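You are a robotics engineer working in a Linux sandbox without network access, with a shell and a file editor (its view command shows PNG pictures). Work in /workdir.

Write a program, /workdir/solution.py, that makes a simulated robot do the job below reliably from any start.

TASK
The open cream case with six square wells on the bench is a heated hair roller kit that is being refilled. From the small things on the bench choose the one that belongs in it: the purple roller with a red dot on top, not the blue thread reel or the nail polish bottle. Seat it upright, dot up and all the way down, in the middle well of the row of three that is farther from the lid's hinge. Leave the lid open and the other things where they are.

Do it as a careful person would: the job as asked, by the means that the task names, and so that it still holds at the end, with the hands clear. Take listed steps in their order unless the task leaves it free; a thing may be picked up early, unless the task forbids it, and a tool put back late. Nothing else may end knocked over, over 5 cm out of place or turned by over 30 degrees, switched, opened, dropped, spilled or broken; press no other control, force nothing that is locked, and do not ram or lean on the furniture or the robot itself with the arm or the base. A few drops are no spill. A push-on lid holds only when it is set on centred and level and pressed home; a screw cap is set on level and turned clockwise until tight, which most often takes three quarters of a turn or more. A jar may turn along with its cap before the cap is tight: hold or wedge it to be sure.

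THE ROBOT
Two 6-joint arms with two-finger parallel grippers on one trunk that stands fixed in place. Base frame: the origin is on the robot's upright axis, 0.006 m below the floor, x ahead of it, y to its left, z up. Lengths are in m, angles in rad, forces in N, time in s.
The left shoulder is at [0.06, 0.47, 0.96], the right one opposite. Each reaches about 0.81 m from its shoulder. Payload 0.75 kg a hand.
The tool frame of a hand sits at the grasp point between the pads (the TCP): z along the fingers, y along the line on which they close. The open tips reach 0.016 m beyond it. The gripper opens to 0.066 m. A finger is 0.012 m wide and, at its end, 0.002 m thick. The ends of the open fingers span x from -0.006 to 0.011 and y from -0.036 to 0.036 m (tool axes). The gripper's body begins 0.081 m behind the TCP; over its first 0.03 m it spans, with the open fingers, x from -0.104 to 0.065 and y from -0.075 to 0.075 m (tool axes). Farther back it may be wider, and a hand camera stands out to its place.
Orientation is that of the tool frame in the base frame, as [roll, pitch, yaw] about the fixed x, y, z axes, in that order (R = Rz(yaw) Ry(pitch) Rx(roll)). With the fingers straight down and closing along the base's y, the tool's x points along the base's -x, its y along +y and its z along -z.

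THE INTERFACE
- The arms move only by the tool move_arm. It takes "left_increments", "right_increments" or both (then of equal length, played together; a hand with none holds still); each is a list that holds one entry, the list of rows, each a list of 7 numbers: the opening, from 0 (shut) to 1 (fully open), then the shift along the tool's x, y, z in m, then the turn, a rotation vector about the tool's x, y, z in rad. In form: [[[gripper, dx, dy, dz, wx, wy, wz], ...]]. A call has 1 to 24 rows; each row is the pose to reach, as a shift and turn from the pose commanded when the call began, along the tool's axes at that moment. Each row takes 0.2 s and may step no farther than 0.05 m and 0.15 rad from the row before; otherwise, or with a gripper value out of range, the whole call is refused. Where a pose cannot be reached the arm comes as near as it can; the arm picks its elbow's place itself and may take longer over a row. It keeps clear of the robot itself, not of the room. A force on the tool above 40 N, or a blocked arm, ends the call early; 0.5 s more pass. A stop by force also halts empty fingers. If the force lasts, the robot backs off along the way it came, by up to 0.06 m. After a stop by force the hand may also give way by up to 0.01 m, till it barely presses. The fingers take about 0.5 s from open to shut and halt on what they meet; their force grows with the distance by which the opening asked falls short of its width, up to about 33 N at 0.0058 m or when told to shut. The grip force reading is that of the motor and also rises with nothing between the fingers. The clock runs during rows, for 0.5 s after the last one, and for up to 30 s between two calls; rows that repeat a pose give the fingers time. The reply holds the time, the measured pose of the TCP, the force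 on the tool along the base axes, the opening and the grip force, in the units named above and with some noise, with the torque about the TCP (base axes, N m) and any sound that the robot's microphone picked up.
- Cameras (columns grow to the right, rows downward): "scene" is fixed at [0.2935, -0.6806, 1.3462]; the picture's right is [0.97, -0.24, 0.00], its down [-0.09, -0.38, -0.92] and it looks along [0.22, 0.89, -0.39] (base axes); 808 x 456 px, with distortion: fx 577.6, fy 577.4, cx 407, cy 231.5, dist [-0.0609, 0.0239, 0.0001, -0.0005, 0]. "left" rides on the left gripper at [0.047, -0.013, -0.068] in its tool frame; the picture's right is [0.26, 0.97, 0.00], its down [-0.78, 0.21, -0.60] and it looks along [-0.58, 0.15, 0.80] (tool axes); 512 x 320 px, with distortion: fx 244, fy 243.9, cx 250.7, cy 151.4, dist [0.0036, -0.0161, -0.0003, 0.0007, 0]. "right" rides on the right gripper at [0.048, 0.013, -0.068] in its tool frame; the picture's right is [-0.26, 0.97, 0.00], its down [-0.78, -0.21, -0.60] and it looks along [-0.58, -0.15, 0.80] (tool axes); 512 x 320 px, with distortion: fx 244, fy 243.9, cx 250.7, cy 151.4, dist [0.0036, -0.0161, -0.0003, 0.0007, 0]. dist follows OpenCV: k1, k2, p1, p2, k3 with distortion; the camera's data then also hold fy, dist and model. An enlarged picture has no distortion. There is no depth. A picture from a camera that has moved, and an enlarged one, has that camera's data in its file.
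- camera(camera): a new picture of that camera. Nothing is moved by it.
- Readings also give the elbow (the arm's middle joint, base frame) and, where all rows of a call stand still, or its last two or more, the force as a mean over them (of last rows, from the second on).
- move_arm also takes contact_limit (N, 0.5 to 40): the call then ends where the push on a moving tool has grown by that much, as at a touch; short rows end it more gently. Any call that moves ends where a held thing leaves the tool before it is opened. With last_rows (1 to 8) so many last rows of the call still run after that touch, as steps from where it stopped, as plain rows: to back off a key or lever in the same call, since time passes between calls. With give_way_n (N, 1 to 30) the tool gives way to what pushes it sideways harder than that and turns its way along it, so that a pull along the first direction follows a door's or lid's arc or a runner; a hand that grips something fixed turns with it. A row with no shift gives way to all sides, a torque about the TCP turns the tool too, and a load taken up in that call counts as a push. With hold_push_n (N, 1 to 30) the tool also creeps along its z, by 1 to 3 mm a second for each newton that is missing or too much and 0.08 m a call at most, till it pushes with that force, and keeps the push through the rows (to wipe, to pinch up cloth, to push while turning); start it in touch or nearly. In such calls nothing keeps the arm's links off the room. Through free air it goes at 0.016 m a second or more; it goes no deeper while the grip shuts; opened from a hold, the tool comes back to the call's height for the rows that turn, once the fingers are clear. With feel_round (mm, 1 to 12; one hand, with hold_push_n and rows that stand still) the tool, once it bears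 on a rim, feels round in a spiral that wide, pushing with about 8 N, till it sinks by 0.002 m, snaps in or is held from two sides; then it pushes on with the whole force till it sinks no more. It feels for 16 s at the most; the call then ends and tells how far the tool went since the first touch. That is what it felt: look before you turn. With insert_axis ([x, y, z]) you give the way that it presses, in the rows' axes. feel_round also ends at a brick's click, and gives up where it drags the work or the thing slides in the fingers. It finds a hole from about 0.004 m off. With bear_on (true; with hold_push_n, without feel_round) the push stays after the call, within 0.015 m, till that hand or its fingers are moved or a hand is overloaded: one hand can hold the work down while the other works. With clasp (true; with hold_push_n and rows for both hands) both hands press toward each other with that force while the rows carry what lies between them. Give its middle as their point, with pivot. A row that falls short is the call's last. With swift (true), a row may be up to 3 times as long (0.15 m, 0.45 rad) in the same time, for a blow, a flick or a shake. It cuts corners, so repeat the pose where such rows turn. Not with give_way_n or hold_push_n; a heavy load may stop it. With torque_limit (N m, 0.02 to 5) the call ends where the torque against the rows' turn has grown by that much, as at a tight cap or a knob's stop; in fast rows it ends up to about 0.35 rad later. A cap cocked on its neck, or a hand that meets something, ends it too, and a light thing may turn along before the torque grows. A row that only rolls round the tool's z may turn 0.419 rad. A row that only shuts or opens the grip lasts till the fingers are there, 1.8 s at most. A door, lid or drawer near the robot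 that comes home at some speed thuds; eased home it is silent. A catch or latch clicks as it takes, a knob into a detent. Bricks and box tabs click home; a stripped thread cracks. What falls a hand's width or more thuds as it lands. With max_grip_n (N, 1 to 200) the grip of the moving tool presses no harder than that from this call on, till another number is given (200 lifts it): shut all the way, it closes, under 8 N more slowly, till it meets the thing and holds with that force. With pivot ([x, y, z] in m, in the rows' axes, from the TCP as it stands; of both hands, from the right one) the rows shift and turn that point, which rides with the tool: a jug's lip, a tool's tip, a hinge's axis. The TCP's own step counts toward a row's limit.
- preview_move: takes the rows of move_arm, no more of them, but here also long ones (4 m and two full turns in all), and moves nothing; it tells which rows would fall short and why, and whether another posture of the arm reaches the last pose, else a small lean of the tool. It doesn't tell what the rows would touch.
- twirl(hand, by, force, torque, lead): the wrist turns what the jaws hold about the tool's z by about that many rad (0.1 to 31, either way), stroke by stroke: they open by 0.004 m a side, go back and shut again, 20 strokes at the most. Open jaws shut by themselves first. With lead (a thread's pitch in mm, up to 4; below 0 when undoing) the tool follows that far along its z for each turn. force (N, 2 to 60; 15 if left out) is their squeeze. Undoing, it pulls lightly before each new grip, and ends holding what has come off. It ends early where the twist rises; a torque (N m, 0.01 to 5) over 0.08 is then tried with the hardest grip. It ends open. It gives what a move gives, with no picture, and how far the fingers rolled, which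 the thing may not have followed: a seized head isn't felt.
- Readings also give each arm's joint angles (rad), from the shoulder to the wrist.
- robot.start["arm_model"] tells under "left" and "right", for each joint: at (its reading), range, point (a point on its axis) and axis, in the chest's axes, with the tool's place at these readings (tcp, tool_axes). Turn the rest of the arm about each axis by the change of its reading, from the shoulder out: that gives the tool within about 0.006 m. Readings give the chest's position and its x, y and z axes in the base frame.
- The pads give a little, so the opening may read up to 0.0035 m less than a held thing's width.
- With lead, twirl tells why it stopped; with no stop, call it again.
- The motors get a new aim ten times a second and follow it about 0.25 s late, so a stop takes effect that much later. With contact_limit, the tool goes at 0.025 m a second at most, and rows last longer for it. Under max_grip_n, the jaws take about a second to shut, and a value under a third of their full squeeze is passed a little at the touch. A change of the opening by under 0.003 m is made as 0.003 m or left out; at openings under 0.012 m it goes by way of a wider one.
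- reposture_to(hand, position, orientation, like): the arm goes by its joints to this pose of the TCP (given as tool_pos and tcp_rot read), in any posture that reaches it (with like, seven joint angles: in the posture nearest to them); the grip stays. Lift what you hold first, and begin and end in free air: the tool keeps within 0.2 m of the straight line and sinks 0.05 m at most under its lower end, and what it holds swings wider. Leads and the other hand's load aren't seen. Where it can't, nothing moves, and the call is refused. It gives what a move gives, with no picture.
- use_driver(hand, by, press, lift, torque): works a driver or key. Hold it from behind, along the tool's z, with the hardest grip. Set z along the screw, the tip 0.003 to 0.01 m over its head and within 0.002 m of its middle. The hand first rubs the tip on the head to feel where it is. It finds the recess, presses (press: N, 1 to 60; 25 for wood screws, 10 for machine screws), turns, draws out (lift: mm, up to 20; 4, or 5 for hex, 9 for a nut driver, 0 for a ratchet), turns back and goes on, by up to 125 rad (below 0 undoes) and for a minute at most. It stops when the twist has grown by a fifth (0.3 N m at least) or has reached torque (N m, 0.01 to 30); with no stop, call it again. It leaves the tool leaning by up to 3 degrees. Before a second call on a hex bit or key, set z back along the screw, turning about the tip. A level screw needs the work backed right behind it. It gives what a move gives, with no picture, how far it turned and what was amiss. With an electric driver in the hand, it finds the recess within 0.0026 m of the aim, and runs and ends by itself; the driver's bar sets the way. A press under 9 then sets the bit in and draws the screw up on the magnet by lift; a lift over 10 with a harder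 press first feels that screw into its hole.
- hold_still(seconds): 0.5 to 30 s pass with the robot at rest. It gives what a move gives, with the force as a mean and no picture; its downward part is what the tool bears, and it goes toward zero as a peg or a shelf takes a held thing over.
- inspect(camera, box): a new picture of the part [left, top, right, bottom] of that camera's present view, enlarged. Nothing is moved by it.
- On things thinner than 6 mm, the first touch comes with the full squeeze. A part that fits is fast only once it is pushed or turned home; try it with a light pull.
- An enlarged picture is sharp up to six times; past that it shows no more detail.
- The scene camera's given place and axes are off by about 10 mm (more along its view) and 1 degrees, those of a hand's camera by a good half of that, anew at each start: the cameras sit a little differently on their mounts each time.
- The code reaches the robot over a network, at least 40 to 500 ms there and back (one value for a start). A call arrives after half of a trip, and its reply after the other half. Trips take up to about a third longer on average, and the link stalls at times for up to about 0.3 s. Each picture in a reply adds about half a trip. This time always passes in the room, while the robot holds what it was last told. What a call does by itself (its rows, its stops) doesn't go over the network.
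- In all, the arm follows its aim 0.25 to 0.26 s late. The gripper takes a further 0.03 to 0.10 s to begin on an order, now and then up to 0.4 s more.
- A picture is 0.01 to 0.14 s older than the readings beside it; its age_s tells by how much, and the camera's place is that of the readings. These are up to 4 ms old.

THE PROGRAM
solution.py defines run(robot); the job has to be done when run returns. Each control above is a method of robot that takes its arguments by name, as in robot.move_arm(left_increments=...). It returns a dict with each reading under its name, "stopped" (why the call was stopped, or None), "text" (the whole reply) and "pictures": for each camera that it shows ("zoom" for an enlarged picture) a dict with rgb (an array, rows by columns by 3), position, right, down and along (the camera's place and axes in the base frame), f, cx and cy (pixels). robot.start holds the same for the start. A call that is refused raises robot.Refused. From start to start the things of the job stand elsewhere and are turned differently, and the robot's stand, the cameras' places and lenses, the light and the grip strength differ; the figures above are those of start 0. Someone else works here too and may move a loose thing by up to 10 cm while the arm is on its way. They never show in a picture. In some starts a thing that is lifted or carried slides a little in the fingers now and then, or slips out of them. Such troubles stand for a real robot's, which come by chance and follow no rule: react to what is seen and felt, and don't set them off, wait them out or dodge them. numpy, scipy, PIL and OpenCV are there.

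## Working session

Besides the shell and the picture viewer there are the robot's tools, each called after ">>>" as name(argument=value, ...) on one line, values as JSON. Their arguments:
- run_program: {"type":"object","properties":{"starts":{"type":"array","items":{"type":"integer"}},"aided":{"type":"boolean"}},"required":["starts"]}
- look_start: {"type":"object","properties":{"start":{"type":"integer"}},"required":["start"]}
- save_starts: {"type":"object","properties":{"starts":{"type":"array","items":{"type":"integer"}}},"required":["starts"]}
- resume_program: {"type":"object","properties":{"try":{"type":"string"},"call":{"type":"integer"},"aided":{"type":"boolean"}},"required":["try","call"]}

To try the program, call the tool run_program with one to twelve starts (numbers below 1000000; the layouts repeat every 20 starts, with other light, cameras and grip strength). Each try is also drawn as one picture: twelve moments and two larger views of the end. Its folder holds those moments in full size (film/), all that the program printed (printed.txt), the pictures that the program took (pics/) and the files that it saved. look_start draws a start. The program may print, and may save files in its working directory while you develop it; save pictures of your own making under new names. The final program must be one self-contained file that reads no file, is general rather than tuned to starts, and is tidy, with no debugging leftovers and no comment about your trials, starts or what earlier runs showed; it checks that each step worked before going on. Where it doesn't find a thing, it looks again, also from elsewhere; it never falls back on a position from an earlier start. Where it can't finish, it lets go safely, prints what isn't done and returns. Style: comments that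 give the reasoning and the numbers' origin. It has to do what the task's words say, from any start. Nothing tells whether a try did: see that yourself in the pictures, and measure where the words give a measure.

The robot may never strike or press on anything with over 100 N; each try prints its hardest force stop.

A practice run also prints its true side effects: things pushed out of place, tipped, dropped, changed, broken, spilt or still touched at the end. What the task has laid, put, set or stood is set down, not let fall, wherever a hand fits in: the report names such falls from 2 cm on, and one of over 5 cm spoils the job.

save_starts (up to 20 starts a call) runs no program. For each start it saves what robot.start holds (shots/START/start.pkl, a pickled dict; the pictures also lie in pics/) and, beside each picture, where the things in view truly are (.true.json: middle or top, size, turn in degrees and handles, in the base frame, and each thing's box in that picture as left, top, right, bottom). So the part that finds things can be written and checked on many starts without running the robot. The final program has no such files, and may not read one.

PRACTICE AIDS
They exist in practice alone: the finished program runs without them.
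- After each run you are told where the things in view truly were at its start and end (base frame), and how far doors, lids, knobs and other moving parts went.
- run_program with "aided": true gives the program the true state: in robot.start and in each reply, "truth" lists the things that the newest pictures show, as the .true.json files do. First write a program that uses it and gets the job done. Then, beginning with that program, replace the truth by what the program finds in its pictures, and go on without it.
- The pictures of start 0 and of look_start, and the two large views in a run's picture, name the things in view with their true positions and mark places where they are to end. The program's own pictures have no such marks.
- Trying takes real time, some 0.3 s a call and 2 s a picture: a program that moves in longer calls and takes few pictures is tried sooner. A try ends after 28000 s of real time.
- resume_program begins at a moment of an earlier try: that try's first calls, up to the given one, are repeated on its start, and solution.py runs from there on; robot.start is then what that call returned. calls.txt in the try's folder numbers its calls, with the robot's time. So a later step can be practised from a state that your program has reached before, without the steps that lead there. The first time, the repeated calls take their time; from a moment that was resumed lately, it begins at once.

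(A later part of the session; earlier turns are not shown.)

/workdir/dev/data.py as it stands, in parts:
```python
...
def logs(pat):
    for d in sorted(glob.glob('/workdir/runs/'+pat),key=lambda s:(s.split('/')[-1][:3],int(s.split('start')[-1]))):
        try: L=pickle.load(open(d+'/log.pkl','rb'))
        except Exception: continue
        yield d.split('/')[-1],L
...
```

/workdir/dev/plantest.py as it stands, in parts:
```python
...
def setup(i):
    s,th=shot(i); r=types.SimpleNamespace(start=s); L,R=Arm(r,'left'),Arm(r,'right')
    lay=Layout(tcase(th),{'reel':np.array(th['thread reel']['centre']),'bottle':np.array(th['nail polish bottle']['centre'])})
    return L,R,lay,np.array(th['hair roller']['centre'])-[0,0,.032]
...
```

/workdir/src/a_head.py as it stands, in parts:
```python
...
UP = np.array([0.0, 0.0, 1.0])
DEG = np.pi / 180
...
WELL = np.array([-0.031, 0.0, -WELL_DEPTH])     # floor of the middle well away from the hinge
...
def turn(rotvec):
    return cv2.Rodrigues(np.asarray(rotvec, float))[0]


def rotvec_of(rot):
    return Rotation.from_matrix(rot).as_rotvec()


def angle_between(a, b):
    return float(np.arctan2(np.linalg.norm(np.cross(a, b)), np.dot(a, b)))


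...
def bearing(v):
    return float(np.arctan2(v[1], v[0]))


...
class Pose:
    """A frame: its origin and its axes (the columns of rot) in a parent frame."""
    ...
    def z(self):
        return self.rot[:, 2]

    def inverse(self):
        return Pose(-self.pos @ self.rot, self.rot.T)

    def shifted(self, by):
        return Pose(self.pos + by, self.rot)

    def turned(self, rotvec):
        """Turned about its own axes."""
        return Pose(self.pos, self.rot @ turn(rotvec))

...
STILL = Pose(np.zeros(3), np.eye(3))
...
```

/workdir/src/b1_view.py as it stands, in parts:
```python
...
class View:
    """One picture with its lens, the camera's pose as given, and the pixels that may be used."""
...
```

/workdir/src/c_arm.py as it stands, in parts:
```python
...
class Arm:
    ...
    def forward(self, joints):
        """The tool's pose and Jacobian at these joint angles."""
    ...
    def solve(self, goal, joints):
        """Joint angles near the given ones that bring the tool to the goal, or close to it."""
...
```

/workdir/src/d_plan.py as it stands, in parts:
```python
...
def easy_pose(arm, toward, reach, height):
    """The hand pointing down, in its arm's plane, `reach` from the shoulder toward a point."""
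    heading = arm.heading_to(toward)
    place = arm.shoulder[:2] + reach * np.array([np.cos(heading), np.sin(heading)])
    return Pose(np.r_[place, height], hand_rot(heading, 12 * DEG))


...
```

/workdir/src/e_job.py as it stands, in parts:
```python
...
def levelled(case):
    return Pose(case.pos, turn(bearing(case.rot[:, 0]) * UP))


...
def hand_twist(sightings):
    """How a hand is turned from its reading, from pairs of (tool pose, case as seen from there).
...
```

>>> run_program(starts=[95,91,111,115,105,110])

```text
start 95: the program ran to its end; ended at 111 s after 65 calls; force stops 0; side effects: none; picture: runs/013_start95/film.png
truly, at the start (base frame, m): hair roller middle [0.691, -0.076, 0.886], turned -11.0 degrees; roller set front middle well top [0.565, 0.09, 0.898], turned -94.0 degrees; lid middle [0.421, -0.121, 0.904], turned 176.0 degrees; nail polish bottle middle [0.421, -0.121, 0.871], turned 176.0 degrees; thread reel middle [0.429, -0.011, 0.874], turned 176.0 degrees; roller set switch middle [0.519, 0.033, 0.88], turned to -0.0 degrees (shut 0.0, open 16.0); heated roller set middle [0.596, 0.088, 0.883], turned -94.0 degrees; shoe duster middle [0.539, -0.266, 0.857], its own corners [[0.673, -0.2, 0.859], [0.416, -0.191, 0.857], [0.407, -0.323, 0.857], [0.664, -0.332, 0.859]], 100% lying open; polishing brush middle [0.63, 0.301, 0.979], turned to 0.0 degrees (shut 0.0, open 360.0)
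truly, at the end (base frame, m): hair roller middle [0.566, 0.088, 0.93], turned 61.0 degrees; roller set front middle well top [0.565, 0.09, 0.898], turned -94.0 degrees; lid middle [0.421, -0.121, 0.904], turned 176.0 degrees; nail polish bottle middle [0.421, -0.121, 0.871], turned 176.0 degrees; shoe polisher switch middle [0.561, 0.431, 0.954], turned to -0.0 degrees (shut 0.0, open 16.0); polishing brush middle [0.63, 0.301, 0.979], turned to 0.0 degrees (shut 0.0, open 360.0); shoe duster middle [0.539, -0.266, 0.857], its own corners [[0.673, -0.2, 0.859], [0.416, -0.191, 0.857], [0.407, -0.323, 0.857], [0.664, -0.332, 0.859]], 100% lying open; thread reel middle [0.429, -0.011, 0.874], turned 176.0 degrees; shoe polisher middle [0.635, 0.371, 0.971], turned -94.0 degrees; roller set switch middle [0.519, 0.033, 0.88], turned to -0.0 degrees (shut 0.0, open 16.0); heated roller set middle [0.596, 0.088, 0.883], turned -94.0 degrees
truly, parts that move: roller set switch turns from 0 (shut) to 16 (open) degrees: -0 at the start, -0 to -0 on the way, -0 at the end; polishing brush turns from 0 (shut) to 360 (open) degrees: 0 at the start, 0 to 0 on the way, 0 at the end; heated roller set lid turns from 0 (shut) to 100 (open) degrees: 95.8 at the start, 95.8 to 95.9 on the way, 95.9 at the end; shoe polisher switch turns from 0 (shut) to 16 (open) degrees: -0 at the start, -0 to -0 on the way, -0 at the end; locker three door turns from 0 (shut) to 88 (open) degrees: 0 at the start, 0 to 0 on the way, 0 at the end; locker four door turns from 0 (shut) to 88 (open) degrees: 0 at the start, 0 to 0 on the way, 0 at the end; valet bench left top drawer slides from 0 (shut) to 320 (open) mm: 0 at the start, 0 to 0 on the way, 0 at the end
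Starting over: the roller is no longer where it was.
The roller is seated in the front middle well.

start 91: the program ran to its end; ended at 97 s after 63 calls; force stops 0; side effects: none; picture: runs/013_start91/film.png
truly, at the start (base frame, m): hair roller middle [0.664, -0.065, 0.884], turned -13.0 degrees; roller set front middle well top [0.509, 0.086, 0.896], turned -86.0 degrees; lid middle [0.395, -0.142, 0.902], turned -176.0 degrees; nail polish bottle middle [0.395, -0.142, 0.869], turned -176.0 degrees; thread reel middle [0.387, -0.033, 0.872], turned -176.0 degrees; polishing brush middle [0.545, 0.304, 0.977], turned to 0.0 degrees (shut 0.0, open 360.0); roller set switch middle [0.471, 0.023, 0.878], turned to -0.0 degrees (shut 0.0, open 16.0); shoe polisher switch middle [0.46, 0.423, 0.952], turned to -0.0 degrees (shut 0.0, open 16.0); heated roller set middle [0.54, 0.088, 0.881], turned -86.0 degrees; shoe polisher middle [0.541, 0.374, 0.968], turned -86.0 degrees; heated roller set lid middle [0.664, 0.096, 0.981], turned to 93.9 degrees (shut 0.0, open 100.0); shoe duster middle [0.531, -0.27, 0.855], its own corners [[0.655, -0.188, 0.857], [0.399, -0.213, 0.855], [0.407, -0.344, 0.855], [0.663, -0.319, 0.857]], 100% lying open; locker three door middle [0.559, 0.073, 1.435], turned to 0.0 degrees (shut 0.0, open 88.0); locker two door middle [0.541, 0.333, 1.435], turned to 0.0 degrees (shut 0.0, open 88.0)
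truly, at the end (base frame, m): hair roller middle [0.511, 0.084, 0.928], turned 4.0 degrees; roller set front middle well top [0.509, 0.086, 0.896], turned -86.0 degrees; shoe polisher switch middle [0.46, 0.423, 0.952], turned to -0.0 degrees (shut 0.0, open 16.0); lid middle [0.395, -0.142, 0.902], turned -176.0 degrees; polishing brush middle [0.545, 0.304, 0.977], turned to 0.0 degrees (shut 0.0, open 360.0); nail polish bottle middle [0.395, -0.142, 0.869], turned -176.0 degrees; shoe polisher middle [0.541, 0.374, 0.968], turned -86.0 degrees; thread reel middle [0.387, -0.033, 0.872], turned -176.0 degrees; shoe duster middle [0.531, -0.27, 0.855], its own corners [[0.655, -0.188, 0.857], [0.399, -0.213, 0.855], [0.407, -0.344, 0.855], [0.663, -0.319, 0.857]], 100% lying open; heated roller set middle [0.54, 0.088, 0.881], turned -86.0 degrees; roller set switch middle [0.471, 0.023, 0.878], turned to -0.0 degrees (shut 0.0, open 16.0); heated roller set lid middle [0.664, 0.096, 0.981], turned to 94.0 degrees (shut 0.0, open 100.0); valet bench left top drawer middle [0.445, 0.464, 0.709], slid to 0.0 (shut 0.0, open 0.32); locker two door middle [0.541, 0.333, 1.435], turned to 0.0 degrees (shut 0.0, open 88.0)
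truly, parts that move: polishing brush turns from 0 (shut) to 360 (open) degrees: 0 at the start, 0 to 0 on the way, 0 at the end; roller set switch turns from 0 (shut) to 16 (open) degrees: -0 at the start, -0 to -0 on the way, -0 at the end; shoe polisher switch turns from 0 (shut) to 16 (open) degrees: -0 at the start, -0 to -0 on the way, -0 at the end; heated roller set lid turns from 0 (shut) to 100 (open) degrees: 93.9 at the start, 93.9 to 94 on the way, 94 at the end; locker three door turns from 0 (shut) to 88 (open) degrees: 0 at the start, 0 to 0 on the way, 0 at the end; locker two door turns from 0 (shut) to 88 (open) degrees: 0 at the start, 0 to 0 on the way, 0 at the end; valet bench left top drawer slides from 0 (shut) to 320 (open) mm: 0 at the start, 0 to 0 on the way, 0 at the end
The roller is seated in the front middle well.

start 111: the program ran to its end; ended at 128 s after 65 calls; force stops 0; side effects: none; picture: runs/013_start111/film.png
truly, at the start (base frame, m): hair roller middle [0.664, -0.065, 0.884], turned -13.0 degrees; roller set front middle well top [0.509, 0.086, 0.896], turned -86.0 degrees; lid middle [0.395, -0.142, 0.902], turned -176.0 degrees; nail polish bottle middle [0.395, -0.142, 0.869], turned -176.0 degrees; thread reel middle [0.387, -0.033, 0.872], turned -176.0 degrees; roller set switch middle [0.471, 0.023, 0.878], turned to -0.0 degrees (shut 0.0, open 16.0); heated roller set middle [0.54, 0.088, 0.881], turned -86.0 degrees; polishing brush middle [0.545, 0.304, 0.977], turned to 0.0 degrees (shut 0.0, open 360.0); shoe duster middle [0.531, -0.27, 0.855], its own corners [[0.655, -0.188, 0.857], [0.399, -0.213, 0.855], [0.407, -0.344, 0.855], [0.663, -0.319, 0.857]], 100% lying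 open; heated roller set lid middle [0.664, 0.096, 0.981], turned to 93.9 degrees (shut 0.0, open 100.0); locker three door middle [0.559, 0.073, 1.435], turned to 0.0 degrees (shut 0.0, open 88.0); shoe polisher middle [0.541, 0.374, 0.968], turned -86.0 degrees
truly, at the end (base frame, m): hair roller middle [0.511, 0.085, 0.928], turned 4.0 degrees; roller set front middle well top [0.509, 0.086, 0.896], turned -86.0 degrees; lid middle [0.395, -0.142, 0.902], turned -176.0 degrees; polishing brush middle [0.545, 0.304, 0.977], turned to 0.0 degrees (shut 0.0, open 360.0); nail polish bottle middle [0.395, -0.142, 0.869], turned -176.0 degrees; shoe polisher middle [0.541, 0.374, 0.968], turned -86.0 degrees; thread reel middle [0.387, -0.033, 0.872], turned -176.0 degrees; shoe duster middle [0.531, -0.27, 0.855], its own corners [[0.655, -0.188, 0.857], [0.399, -0.213, 0.855], [0.407, -0.344, 0.855], [0.663, -0.319, 0.857]], 100% lying open; heated roller set middle [0.54, 0.088, 0.881], turned -86.0 degrees; roller set switch middle [0.471, 0.023, 0.878], turned to -0.0 degrees (shut 0.0, open 16.0); heated roller set lid middle [0.664, 0.096, 0.981], turned to 94.0 degrees (shut 0.0, open 100.0); locker two door middle [0.541, 0.333, 1.435], turned to 0.0 degrees (shut 0.0, open 88.0)
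truly, parts that move: roller set switch turns from 0 (shut) to 16 (open) degrees: -0 at the start, -0 to -0 on the way, -0 at the end; polishing brush turns from 0 (shut) to 360 (open) degrees: 0 at the start, 0 to 0 on the way, 0 at the end; heated roller set lid turns from 0 (shut) to 100 (open) degrees: 93.9 at the start, 93.9 to 94 on the way, 94 at the end; locker three door turns from 0 (shut) to 88 (open) degrees: 0 at the start, 0 to 0 on the way, 0 at the end; locker two door turns from 0 (shut) to 88 (open) degrees: 0 at the start, 0 to 0 on the way, 0 at the end
The roller is seated in the front middle well.

start 115: the program ran to its end; ended at 120 s after 67 calls; force stops 0; side effects: none; picture: runs/013_start115/film.png
truly, at the start (base frame, m): hair roller middle [0.691, -0.076, 0.886], turned -11.0 degrees; roller set front middle well top [0.565, 0.09, 0.898], turned -94.0 degrees; lid middle [0.421, -0.121, 0.904], turned 176.0 degrees; nail polish bottle middle [0.421, -0.121, 0.871], turned 176.0 degrees; thread reel middle [0.429, -0.011, 0.874], turned 176.0 degrees; roller set switch middle [0.519, 0.033, 0.88], turned to -0.0 degrees (shut 0.0, open 16.0); heated roller set middle [0.596, 0.088, 0.883], turned -94.0 degrees; polishing brush middle [0.63, 0.301, 0.979], turned to 0.0 degrees (shut 0.0, open 360.0); shoe polisher switch middle [0.561, 0.431, 0.954], turned to -0.0 degrees (shut 0.0, open 16.0); shoe duster middle [0.539, -0.266, 0.857], its own corners [[0.673, -0.2, 0.859], [0.416, -0.191, 0.857], [0.407, -0.323, 0.857], [0.664, -0.332, 0.859]], 100% lying open; heated roller set lid middle [0.722, 0.08, 0.981], turned to 95.8 degrees (shut 0.0, open 100.0); shoe polisher middle [0.635, 0.371,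 0.971], turned -94.0 degrees
truly, at the end (base frame, m): hair roller middle [0.566, 0.09, 0.93], turned -14.0 degrees; roller set front middle well top [0.565, 0.09, 0.898], turned -94.0 degrees; lid middle [0.421, -0.121, 0.904], turned 176.0 degrees; nail polish bottle middle [0.421, -0.121, 0.871], turned 176.0 degrees; shoe polisher switch middle [0.561, 0.431, 0.954], turned to -0.0 degrees (shut 0.0, open 16.0); polishing brush middle [0.63, 0.301, 0.979], turned to 0.0 degrees (shut 0.0, open 360.0); shoe duster middle [0.539, -0.266, 0.857], its own corners [[0.673, -0.2, 0.859], [0.416, -0.191, 0.857], [0.407, -0.323, 0.857], [0.664, -0.332, 0.859]], 100% lying open; thread reel middle [0.429, -0.011, 0.874], turned 176.0 degrees; shoe polisher middle [0.635, 0.371, 0.971], turned -94.0 degrees; roller set switch middle [0.519, 0.033, 0.88], turned to -0.0 degrees (shut 0.0, open 16.0); heated roller set middle [0.596, 0.088, 0.883], turned -94.0 degrees
truly, parts that move: roller set switch turns from 0 (shut) to 16 (open) degrees: -0 at the start, -0 to -0 on the way, -0 at the end; polishing brush turns from 0 (shut) to 360 (open) degrees: 0 at the start, 0 to 0 on the way, 0 at the end; shoe polisher switch turns from 0 (shut) to 16 (open) degrees: -0 at the start, -0 to -0 on the way, -0 at the end; heated roller set lid turns from 0 (shut) to 100 (open) degrees: 95.8 at the start, 95.8 to 95.9 on the way, 95.9 at the end; locker three door turns from 0 (shut) to 88 (open) degrees: 0 at the start, 0 to 0 on the way, 0 at the end
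The roller is seated in the front middle well.

start 105: the program ran to its end; ended at 104 s after 49 calls; force stops 0; side effects: none; picture: runs/013_start105/film.png
truly, at the start (base frame, m): hair roller middle [0.639, -0.029, 0.883], turned 26.0 degrees; roller set front middle well top [0.548, 0.131, 0.895], turned -84.0 degrees; thread reel middle [0.431, 0.008, 0.871], turned -174.0 degrees; roller set switch middle [0.513, 0.067, 0.877], turned to -0.0 degrees (shut 0.0, open 16.0); polishing brush middle [0.576, 0.35, 0.976], turned to 0.0 degrees (shut 0.0, open 360.0); heated roller set middle [0.579, 0.134, 0.88], turned -84.0 degrees; shoe polisher switch middle [0.486, 0.466, 0.951], turned to -0.0 degrees (shut 0.0, open 16.0); lid middle [0.443, -0.101, 0.901], turned -174.0 degrees; nail polish bottle middle [0.443, -0.101, 0.868], turned -174.0 degrees; shoe polisher middle [0.569, 0.42, 0.968], turned -84.0 degrees; heated roller set lid middle [0.707, 0.148, 0.976], turned to 98.0 degrees (shut 0.0, open 100.0)
truly, at the end (base frame, m): hair roller middle [0.549, 0.129, 0.927], turned 40.0 degrees; roller set front middle well top [0.548, 0.131, 0.895], turned -84.0 degrees; shoe polisher switch middle [0.486, 0.466, 0.951], turned to -0.0 degrees (shut 0.0, open 16.0); polishing brush middle [0.576, 0.35, 0.976], turned to 0.0 degrees (shut 0.0, open 360.0); lid middle [0.443, -0.101, 0.901], turned -174.0 degrees; nail polish bottle middle [0.443, -0.101, 0.868], turned -174.0 degrees; shoe polisher middle [0.569, 0.42, 0.968], turned -84.0 degrees; thread reel middle [0.431, 0.008, 0.871], turned -174.0 degrees; roller set switch middle [0.513, 0.067, 0.877], turned to -0.0 degrees (shut 0.0, open 16.0); heated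 roller set middle [0.579, 0.134, 0.88], turned -84.0 degrees; shoe duster middle [0.584, -0.224, 0.854], its own corners [[0.704, -0.136, 0.856], [0.45, -0.171, 0.854], [0.464, -0.303, 0.854], [0.718, -0.267, 0.856]], 100% lying open; heated roller set lid middle [0.708, 0.148, 0.976], turned to 98.1 degrees (shut 0.0, open 100.0)
truly, parts that move: roller set switch turns from 0 (shut) to 16 (open) degrees: -0 at the start, -0 to -0 on the way, -0 at the end; polishing brush turns from 0 (shut) to 360 (open) degrees: 0 at the start, 0 to 0 on the way, 0 at the end; shoe polisher switch turns from 0 (shut) to 16 (open) degrees: -0 at the start, -0 to -0 on the way, -0 at the end; heated roller set lid turns from 0 (shut) to 100 (open) degrees: 98 at the start, 98 to 98.1 on the way, 98.1 at the end; locker three door turns from 0 (shut) to 88 (open) degrees: 0 at the start, 0 to 0 on the way, 0 at the end; locker two door turns from 0 (shut) to 88 (open) degrees: 0 at the start, 0 to 0 on the way, 0 at the end; locker four door turns from 0 (shut) to 88 (open) degrees: 0 at the start, 0 to 0 on the way, 0 at the end
Starting over: the roller is no longer where it was.
The roller is seated in the front middle well.

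start 110: the program ran to its end; ended at 347 s after 216 calls; force stops 0; side effects: none; picture: runs/013_start110/film.png
truly, at the start (base frame, m): hair roller middle [0.622, -0.095, 0.873], turned -131.0 degrees; roller set front middle well top [0.51, 0.091, 0.885], turned -88.0 degrees; thread reel middle [0.385, -0.024, 0.861], turned -178.0 degrees; roller set switch middle [0.471, 0.029, 0.867], turned to -0.0 degrees (shut 0.0, open 16.0); lid middle [0.39, -0.134, 0.891], turned -178.0 degrees; heated roller set middle [0.541, 0.092, 0.87], turned -88.0 degrees; nail polish bottle middle [0.39, -0.134, 0.858], turned -178.0 degrees; polishing brush middle [0.552, 0.308, 0.966], turned to 0.0 degrees (shut 0.0, open 360.0); heated roller set lid middle [0.669, 0.097, 0.967], turned to 97.3 degrees (shut 0.0, open 100.0); shoe polisher middle [0.55, 0.378, 0.958], turned -88.0 degrees
truly, at the end (base frame, m): hair roller middle [0.511, 0.09, 0.917], turned -92.0 degrees; roller set front middle well top [0.51, 0.091, 0.885], turned -88.0 degrees; lid middle [0.39, -0.134, 0.891], turned -178.0 degrees; nail polish bottle middle [0.39, -0.134, 0.858], turned -178.0 degrees; polishing brush middle [0.552, 0.308, 0.966], turned to 0.0 degrees (shut 0.0, open 360.0); shoe polisher middle [0.55, 0.378, 0.958], turned -88.0 degrees; thread reel middle [0.383, -0.023, 0.861], turned -177.0 degrees; shoe duster middle [0.522, -0.266, 0.844], its own corners [[0.648, -0.186, 0.846], [0.392, -0.204, 0.844], [0.397, -0.336, 0.844], [0.653, -0.318, 0.846]], 100% lying open; roller set switch middle [0.471, 0.029, 0.867], turned to -0.0 degrees (shut 0.0, open 16.0); heated roller set middle [0.541, 0.092, 0.87], turned -88.0 degrees; heated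 roller set lid middle [0.671, 0.097, 0.966], turned to 98.5 degrees (shut 0.0, open 100.0)
truly, parts that move: roller set switch turns from 0 (shut) to 16 (open) degrees: -0 at the start, -0 to -0 on the way, -0 at the end; polishing brush turns from 0 (shut) to 360 (open) degrees: 0 at the start, 0 to 0 on the way, 0 at the end; heated roller set lid turns from 0 (shut) to 100 (open) degrees: 97.3 at the start, 97.3 to 98.5 on the way, 98.5 at the end; locker three door turns from 0 (shut) to 88 (open) degrees: 0 at the start, 0 to 0 on the way, 0 at the end; locker two door turns from 0 (shut) to 88 (open) degrees: 0 at the start, 0 to 0 on the way, 0 at the end; valet bench left top drawer slides from 0 (shut) to 320 (open) mm: 0 at the start, 0 to 0 on the way, 0 at the end
Starting over: the roller is no longer where it was.
Starting over: the well is not where it was.
Starting over: the roller did not go down into the well.
The roller is seated in the front middle well.
```

```bash
cd /workdir/runs && cat > ../dev/big.sh <<'E'
awk '/move/{n=split($0,a,"err"); gsub(/[\[\]]/,"",a[2]); split(a[2],e," "); if (e[1]^2+e[2]^2+e[3]^2>150) print FILENAME,$0}' "$@"
E
sh ../dev/big.sh 013*/trace.txt; grep "CAL\|PLAN\|survey\|!\|'seat'\] case\|'seated'\] case\|GRIP" 013_start110/trace.txt | cut -c1-125
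```

```text
013_start105/trace.txt move r [421 8 994] t29 s541 err [ -1.6 1.5 -13.2]
013_start110/trace.txt move r [413 -4 982] t25 s540 err [ -1. 0.9 -13.3]
013_start110/trace.txt move l [499 82 930] t50 s441 err [ 2.6 -4.9 17.1]
013_start110/trace.txt move l [499 83 930] t55 s429 err [ 2.2 -3.1 17.2]
013_start110/trace.txt move l [505 83 930] t55 s432 err [ 0.9 -4.3 16.5]
013_start110/trace.txt move l [499 89 929] t59 s412 err [ 3. -3.5 18.5]
013_start110/trace.txt move l [492 84 929] t60 s409 err [ 0.9 -4.7 17.3]
013_start110/trace.txt move l [499 78 929] t59 s419 err [ 1.2 -5. 14.1]
013_start110/trace.txt move l [500 73 963] t51 s451 err [ -1.2 3.6 -18.4]
013_start110/trace.txt move l [ 472 -125 966] t49 s584 err [ 1.6 3.6 -20. ]
013_start110/trace.txt move l [447 -80 938] t49 s530 err [ -1.1 2.1 -15.5]
#2 ['survey_case'] case 0.81 0.97 [559.2 63.7 923.7] [-6.4 -2.4]
#3 ['survey_case'] case 0.83 0.93 [553.5 89.5 902.9] [-6.5 -4.8]
CAL left [0. 0. 0.] [ 3. 4.8 -8.6] mount 1.00
CAL right [ -1.2 14.3 -11.2] [ 1.4 -0.4 2.9] mount 0.96
PLAN right bench 0.3+16.8 t40 0.066 [ 501 -103 874] {'bottle': [388, -120], 'reel': [377, -9]}
GRIP right 0.0 0.0398
GRIP right 0.066 0.066
PLAN left seats 4.6+3.6 t45 0.066 [506 102 926] {'bottle': [388, -120], 'reel': [377, -9]}
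! pick the roller is no longer where it was
PLAN right bench 0.1+14.4 t25 0.066 [ 485 -100 875] {'bottle': [385, -118], 'reel': [377, -9]}
GRIP right 0.0 0.0398
GRIP right 0.066 0.066
PLAN left seats 2.6+3.6 t45 0.066 [506 102 926] {'bottle': [386, -119], 'reel': [377, -9]}
GRIP left 0.0 0.0408
#34 ['seat'] case 0.55 0.28 [533.4 99. 890.6] [ 0.5 -5.2] OFF [ 0.6 6.8 31.9] [2.4 1.3]
! seat the well is not where it was
GRIP left 0.056 0.0557
#37 ['survey_case'] case 0.34 1.00 [ 736.1 -194. 801.7] [ 2.8 -0.6]
#38 ['survey_case'] case 0.45 1.00 [518.5 132.9 924.5] [-10.3 8.1]
#39 ['survey_case'] case 0.83 0.89 [552.9 109.2 875. ] [ 0.1 -6. ]
#40 ['survey_case'] case 0.85 0.93 [542.3 102.1 887.5] [ 0.9 -4.9]
CAL left [0. 0. 0.] [ 6.2 0.5 -9.1] mount 1.00
PLAN left seats 5.4+5.7 t49 0.066 [511 91 932] {'bottle': [384, -120], 'reel': [377, -9]}
GRIP left 0.0 0.0403
#50 ['seat'] case 0.51 0.22 [535.1 82.2 892.9] [-2.3 -2.3] OFF [ 9.3 8.3 39.1] [2.9 2.3]
#51 ['seat'] case 0.44 0.31 [537.4 82. 894.6] [-1.9 -1.7] OFF [-2.4 0.4 22.7] [-0. -0.2]
#52 ['seat'] case 0.44 0.30 [540.2 78.1 892.9] [-1.9 -2. ] OFF [-3.3 1.7 21.3] [ 1.7 -3.1]
#53 ['seat'] case 0.43 0.31 [538. 79.9 893.3] [-1.8 -1.9] OFF [-4.9 3.6 20.9] [ 2.6 -3.3]
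#54 ['seat'] case 0.44 0.29 [535.6 85.9 895. ] [-1.5 -1.6] OFF [ 0.4 -4.5 18.8] [ 1.8 -3.2]
#55 ['seat'] case 0.47 0.31 [540. 76. 891.9] [-2. -2.3] OFF [-2.3 6.1 22.3] [ 3. -2.5]
#56 ['seat'] case 0.47 0.30 [538.6 79.6 892.4] [-1.8 -1.9] OFF [-1.5 3.1 21.6] [ 3. -2.8]
#57 ['seat'] case 0.44 0.30 [538.9 78.1 892.5] [-2. -2.2] OFF [-1. 5.5 22.4] [ 3.4 -2.5]
#58 ['seat'] case 0.45 0.29 [537. 83.3 893.9] [-1.6 -1.8] OFF [ 0.9 -0.1 21.4] [ 3. -3.3]
#59 ['seat'] case 0.44 0.29 [539.4 80.2 892.1] [-1.6 -1.9] OFF [-0.6 2.4 21.7] [ 4.8 -6.5]
#60 ['seat'] case 0.44 0.31 [536. 83.1 893. ] [-1.4 -2. ] OFF [-5.6 9.6 22.5] [ 6.3 -6.4]
#61 ['seat'] case 0.45 0.30 [536.1 82. 892.8] [-1.5 -2. ] OFF [-6. 11.1 22.8] [ 6.4 -6.3]
#62 ['seat'] case 0.46 0.31 [536.6 82.4 892.9] [-1.6 -1.9] OFF [-6.3 11.4 23.1] [ 6.7 -6.4]
#63 ['seat'] case 0.48 0.31 [537.9 77.3 891.4] [-1.7 -2.4] OFF [-7.5 16.8 24.1] [ 6.3 -6. ]
#64 ['seat'] case 0.43 0.32 [537.8 81.6 893. ] [-1.1 -2.2] OFF [-8.1 12.2 22.8] [ 6.5 -6. ]
#65 ['seat'] case 0.47 0.30 [538.8 76.2 890.9] [-1.9 -2.6] OFF [-5.4 14.2 23.9] [ 6.6 -5.6]
#66 ['seat'] case 0.45 0.31 [539.1 75.1 890.6] [-2.2 -2.4] OFF [-13.8 15.3 24.7] [ 7.2 -6.1]
#67 ['seat'] case 0.40 0.29 [535.1 85.7 893.7] [-1.4 -1.8] OFF [-11.5 3.8 21.3] [ 6.3 -6.9]
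#68 ['seat'] case 0.40 0.31 [539.1 76.6 891.3] [-2.1 -2.3] OFF [-17. 12. 24.2] [ 7. -5.8]
#69 ['seat'] case 0.37 0.29 [536.5 84.1 893.5] [-1.5 -1.8] OFF [-14.7 2.1 21.4] [ 6.4 -6.9]
#70 ['seat'] case 0.39 0.30 [537.1 82. 892.5] [-1.6 -1.9] OFF [-15.5 4.2 22.2] [ 6. -6.4]
#71 ['seat'] case 0.38 0.28 [536.2 83.8 892.8] [-1.5 -2. ] OFF [-11.5 -0.2 20.8] [ 5.5 -6.4]
#72 ['seat'] case 0.44 0.29 [539.6 76.4 890.6] [-2.1 -2.6] OFF [-10.6 4.8 22.6] [ 6.7 -5.5]
#73 ['seat'] case 0.43 0.28 [537.9 79.9 891.4] [-2.1 -2.4] OFF [-7.1 2.5 22. ] [ 6.9 -5.5]
#74 ['seat'] case 0.44 0.28 [537.1 82.5 892.1] [-1.8 -2.3] OFF [-6.6 0.5 21.1] [ 6.5 -6.2]
#75 ['seat'] case 0.39 0.28 [537.6 81. 891.5] [-2. -2.4] OFF [-7.1 2.1 21.7] [ 6.8 -6. ]
#76 ['seat'] case 0.40 0.28 [537.3 82.1 892.1] [-1.8 -2.1] OFF [-8.5 -0.8 21.2] [ 6.8 -5.9]
#77 ['seat'] case 0.40 0.25 [536.1 85.8 892.7] [-1.5 -2. ] OFF [-6. -7. 18.7] [ 8.1 -9.5]
! seat the roller did not go down into the well
GRIP left 0.056 0.0562
PLAN left seats 4.0+2.0 t45 0.066 [511 90 933] {'bottle': [384, -120], 'reel': [377, -9]}
GRIP left 0.0 0.0406
#88 ['seat'] case 0.76 0.28 [530.5 73.2 899.3] [0.2 0.9] OFF [11.6 13. 33.7] [ 1.1 -0.7]
#89 ['seat'] case 0.70 0.34 [530.4 68.9 899.8] [0.2 0.7] OFF [-0.4 4.1 21.5] [0. 0.8]
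#90 ['seat'] case 0.71 0.34 [531.7 69. 899.9] [0.4 0.8] OFF [-1.2 0.2 24. ] [0. 0.6]
#91 ['seat'] case 0.61 0.33 [532.3 69.3 898.9] [0.2 1.5] OFF [-1.6 -1.6 3.8] [ 0.2 -0.4]
#92 ['seat'] case 0.61 0.33 [532. 69.3 899.5] [-0.4 1.7] OFF [ 0.6 -1.8 1.1] [ 0.4 -0.1]
GRIP left 0.066 0.0655
#93 ['seated'] case 0.85 0.77 [546.6 93.2 898.3] [-0.4 0.2] OFF [ 1.1 -1.3 0.3] [-0. -0.2]
```

```bash
cd /workdir/dev && cat > t20.py <<'E'
from plantest import *
import collections
D=collections.defaultdict(list)
for n,G in logs('0[01][7901-9]_*'):
    if n in('012_start95','010_start2') or n<'007' or not isinstance(G[0],dict) or 'mount' not in G[0]: continue
    i=int(n.split('start')[1])%20; L,R,lay,foot=setup(i); A={'left':L,'right':R}
    giv={e['cam']:View(e['pic']).pose.inverse()@Pose(*e['pose'])@Pose(*e['mount']) for e in G[:2]}
    seen=set()
    for k,e in enumerate(G):
        for kind,p,s in e['fits']:
            if kind=='case' and s>.68:
                a=A[e['cam']]; pc=e['pic']; rd=Pose(np.array(pc['position']),turn(rotvec_of(np.array([pc[x] for x in('right','down','along')]).T)))@giv[e['cam']]
                key=(e['cam'],*np.round(rd.pos/.02),*np.round(rd.z/.1))
                if key in seen: continue
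                seen.add(key)
                q=a.solve(rd,a.solve(easy_pose(a,rd.pos,.45,1.),a.zero)); c=Pose(*e['mount']).inverse()@Pose(*p)
                D[i,e['cam']].append((n,k,e['tag'],q,(c.pos,c.rot)))
pickle.dump(dict(D),open('cal.pkl','wb'))
E
python t20.py; cat > t21.py <<'E'
from plantest import *
D=pickle.load(open('cal.pkl','rb'))
for (i,h),S in sorted(D.items()):
    if h!='left' or len(S)<6: continue
    L,R,lay,foot=setup(i); a=L; T=[lay.case@Pose(*s[4]).inverse() for s in S]
    def res(x,j):
        o=[]
        for s,t in zip(S,T):
            p=(a.forward(s[3]+j*x[:6])[0].turned(x[6:9])).shifted(x[9:12]); p=p@STILL.shifted(j*x[12:15]); o.append(np.r_[(p.pos-t.pos)/.002,rotvec_of(p.rot@t.rot.T)/DEG])
        return np.array(o)
    out=[]
    for j in(0,1):
        x=least_squares(lambda x:np.r_[res(x,j).ravel(),x[:6]/(4*DEG),x[6:9]/((1 if j else 5)*DEG),x[9:12]/(.003 if j else .02),x[12:]/.01],np.zeros(15),loss='soft_l1').x; r=res(x,j)
        out.append('%.1fmm %.1fd'%(np.sqrt(np.mean(r[:,:3]**2)*3)*2,np.sqrt(np.mean(r[:,3:]**2)*3)))
    print(i,len(S),*out,'q',x[:6]/DEG,'tw',x[6:9]/DEG,'sh',(x[9:]*1000).round().astype(int))
E
python t21.py
```

```text
0 14 4.1mm 1.1d 2.5mm 0.6d q [-0.9  0.1 -1.1  1.9  2.3  0.3] tw [ 0.3 -0.3 -0. ] sh [ 1  0 -1 -3 -2  1]
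1 15 3.6mm 1.2d 2.4mm 0.5d q [-0.1  0.2 -0.7  1.8  0.3  3.7] tw [-0.2 -0.3 -0.2] sh [ 0  0  0 -1  2 -1]
2 16 4.4mm 1.1d 3.5mm 0.8d q [-0.9  0.8 -1.   2.1  0.5  1.5] tw [ 0.2 -0.3 -0.1] sh [-3  0  1 -2  1 -3]
3 15 3.1mm 0.7d 2.3mm 0.6d q [-0.7  0.6 -0.9  0.8  1.4  0.3] tw [-0.1 -0.2 -0. ] sh [ 0 -3  0 -1  0 -1]
4 28 2.6mm 1.0d 2.7mm 0.7d q [ 0.2  0.  -0.5 -1.  -0.4 -2.5] tw [-0.  -0.3  0.1] sh [-1 -1 -1  0 -4  0]
5 23 2.5mm 0.8d 2.2mm 0.9d q [ 0.4  0.5 -1.3 -0.4  0.8 -0.9] tw [ 0.  -0.5  0.1] sh [ 1  0 -1 -1 -1 -1]
6 6 4.8mm 1.5d 1.1mm 0.5d q [ 1.6  1.7 -2.2 -3.2  2.5 -0.5] tw [-0.2 -0.1  0. ] sh [ 0  0  0 -3  6 -3]
7 11 3.6mm 0.8d 3.3mm 0.5d q [ 0.2 -0.1 -0.   1.  -0.7  0.7] tw [-0.2 -0.2 -0. ] sh [-1  0  0  0  2  0]
8 19 4.5mm 1.3d 2.5mm 0.5d q [-0.1 -0.9  1.   1.5 -2.4  4.2] tw [-0.1  0.2 -0.2] sh [-1 -1  0  1  0 -1]
9 14 1.8mm 0.7d 1.0mm 0.4d q [ 0.3  0.9 -1.6 -1.1  0.6 -2.6] tw [-0.1  0.1  0.1] sh [ 0 -1  0  2 -1 -2]
10 34 9.7mm 4.1d 3.9mm 0.8d q [-1.6 -0.1 -0.3  6.5  1.1  5.3] tw [ 0.1  0.2 -0.2] sh [ 3  4  1 -1  3 -3]
11 37 3.6mm 1.1d 2.5mm 0.8d q [-0.4  1.1 -0.6  0.   1.5 -5.6] tw [-0.   0.1  0.2] sh [ 0 -2  5 -2  2 -3]
12 22 2.8mm 0.7d 2.7mm 0.6d q [ 0.2  0.5 -1.2 -0.5  0.2 -0.9] tw [-0.1 -0.3  0.1] sh [-1  0  1  1 -2  0]
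13 13 5.6mm 1.5d 4.3mm 0.7d q [ 0.4 -0.1  0.1 -1.5  1.9 -3.4] tw [-0.3  0.4  0.2] sh [11 -3  1  3 -3  0]
14 9 3.6mm 0.8d 3.3mm 0.6d q [ 0.3  0.9 -1.  -1.   0.2  1.6] tw [ 0.   0.  -0.1] sh [-1  0  1  0 -1 -2]
15 16 4.5mm 1.7d 2.7mm 0.6d q [ 1.   0.8 -1.8 -3.2  1.9 -1.2] tw [-0.  -0.5  0.1] sh [ 1 -1  0 -1 -2  1]
17 12 4.7mm 2.1d 2.4mm 0.6d q [ 0.7  1.6 -2.6 -2.5  3.4  0.6] tw [-0.6 -0.3 -0. ] sh [ 0 -1  0 -3  1  1]
```

```bash
cd /workdir/dev && cat > t22.py <<'E'
from plantest import *
import collections
D=pickle.load(open('cal.pkl','rb')); RUN=collections.defaultdict(list)
for (i,h),S in D.items():
    for n,k,tag,q,c in S: RUN[n].append((k,h,tag,q,Pose(*c)))
SIG=np.array([1,1,1.5,3,2,3])*DEG
def cal(A,S,tip,pos):
    def cases(x): return [A[h].forward(q+x[h])[0]@c for _,h,_,q,c in S]
    def f(x):
        x={'left':x[:6],'right':x[6:]}; C=cases(x); m=np.mean([c.pos for c in C],0); y=np.mean([bearing(c.rot[:,0]) for c in C])
        return np.hstack([x['left']/SIG,x['right']/SIG]+[np.r_[c.z[:2]/(.7*DEG),(c.pos-m)/pos,(bearing(c.rot[:,0])-y)/(.7*DEG)] for c in C]+[(A[h].forward(q+x[h])[0].pos-A[h].forward(q)[0].pos)/tip for _,h,_,q,c in S])
    x=least_squares(f,np.zeros(12)).x; x={'left':x[:6],'right':x[6:]}; return x,[c for c,s in zip(cases(x),S) if s[1]=='left'][-1]
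E=collections.defaultdict(list); AR={}
for n,S in sorted(RUN.items()):
    S.sort(key=lambda s:s[0]); i=int(n.split('start')[1])%20
    if i not in AR: AR[i]=setup(i)
    L,R,lay,_=AR[i]; A={'left':L,'right':R}
    sv=[s for s in S if 'survey' in s[2] and s[0]<8 and s[1]=='left']; rd=[s for s in S if 'ready' in s[2]]; st=[s for s in S if s[2].endswith('seat') ]
    if len(sv)<2 or not st: continue
    tw=hand_twist([(L.forward(s[3])[0],L.forward(s[3])[0]@s[4]) for s in sv]); F=lambda s:L.forward(s[3])[0].turned(tw)@s[4]; c=F(sv[-1])
    def rec(k,F,c): E[k].append((np.linalg.norm(F(st[0])(WELL)-levelled(c)(WELL))*1000,angle_between(F(st[0]).z,UP)/DEG,np.linalg.norm(c.pos-lay.case.pos)*1000))
    rec('twist',F,c)
    for k,SS,tip,pos in(('j',sv,1,.003),('j tip12',sv,.012,.003),('j tip6',sv,.006,.003),('j tip3',sv,.003,.003),('j tip6 p1.5',sv,.006,.0015),('both tip12',sv+rd,.012,.003),('both tip6',sv+rd,.006,.003)):
        x,c=cal(A,SS,tip,pos); rec(k,lambda s:L.forward(s[3]+x['left'])[0]@s[4],c)
for k,e in E.items(): print(k,len(e),'mean',np.mean(e,0),'max',np.max(e,0))
E
python t22.py
```

```text
twist 48 mean [6.4 1.7 6.5] max [25.4  5.8 19.1]
j 48 mean [ 3.5  0.7 10.8] max [ 9.6  1.4 29.4]
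j tip12 48 mean [3.4 0.7 7.4] max [ 9.3  1.4 17.9]
j tip6 48 mean [3.4 0.7 5.7] max [ 9.3  1.3 11.5]
j tip3 48 mean [3.4 0.7 5.1] max [9.8 1.4 9.6]
j tip6 p1.5 48 mean [3.2 0.6 5.8] max [ 8.   1.1 11.5]
both tip12 48 mean [3.2 0.6 6.5] max [ 8.   1.3 15. ]
both tip6 48 mean [3.2 0.6 5.4] max [8.1 1.4 8.9]
```

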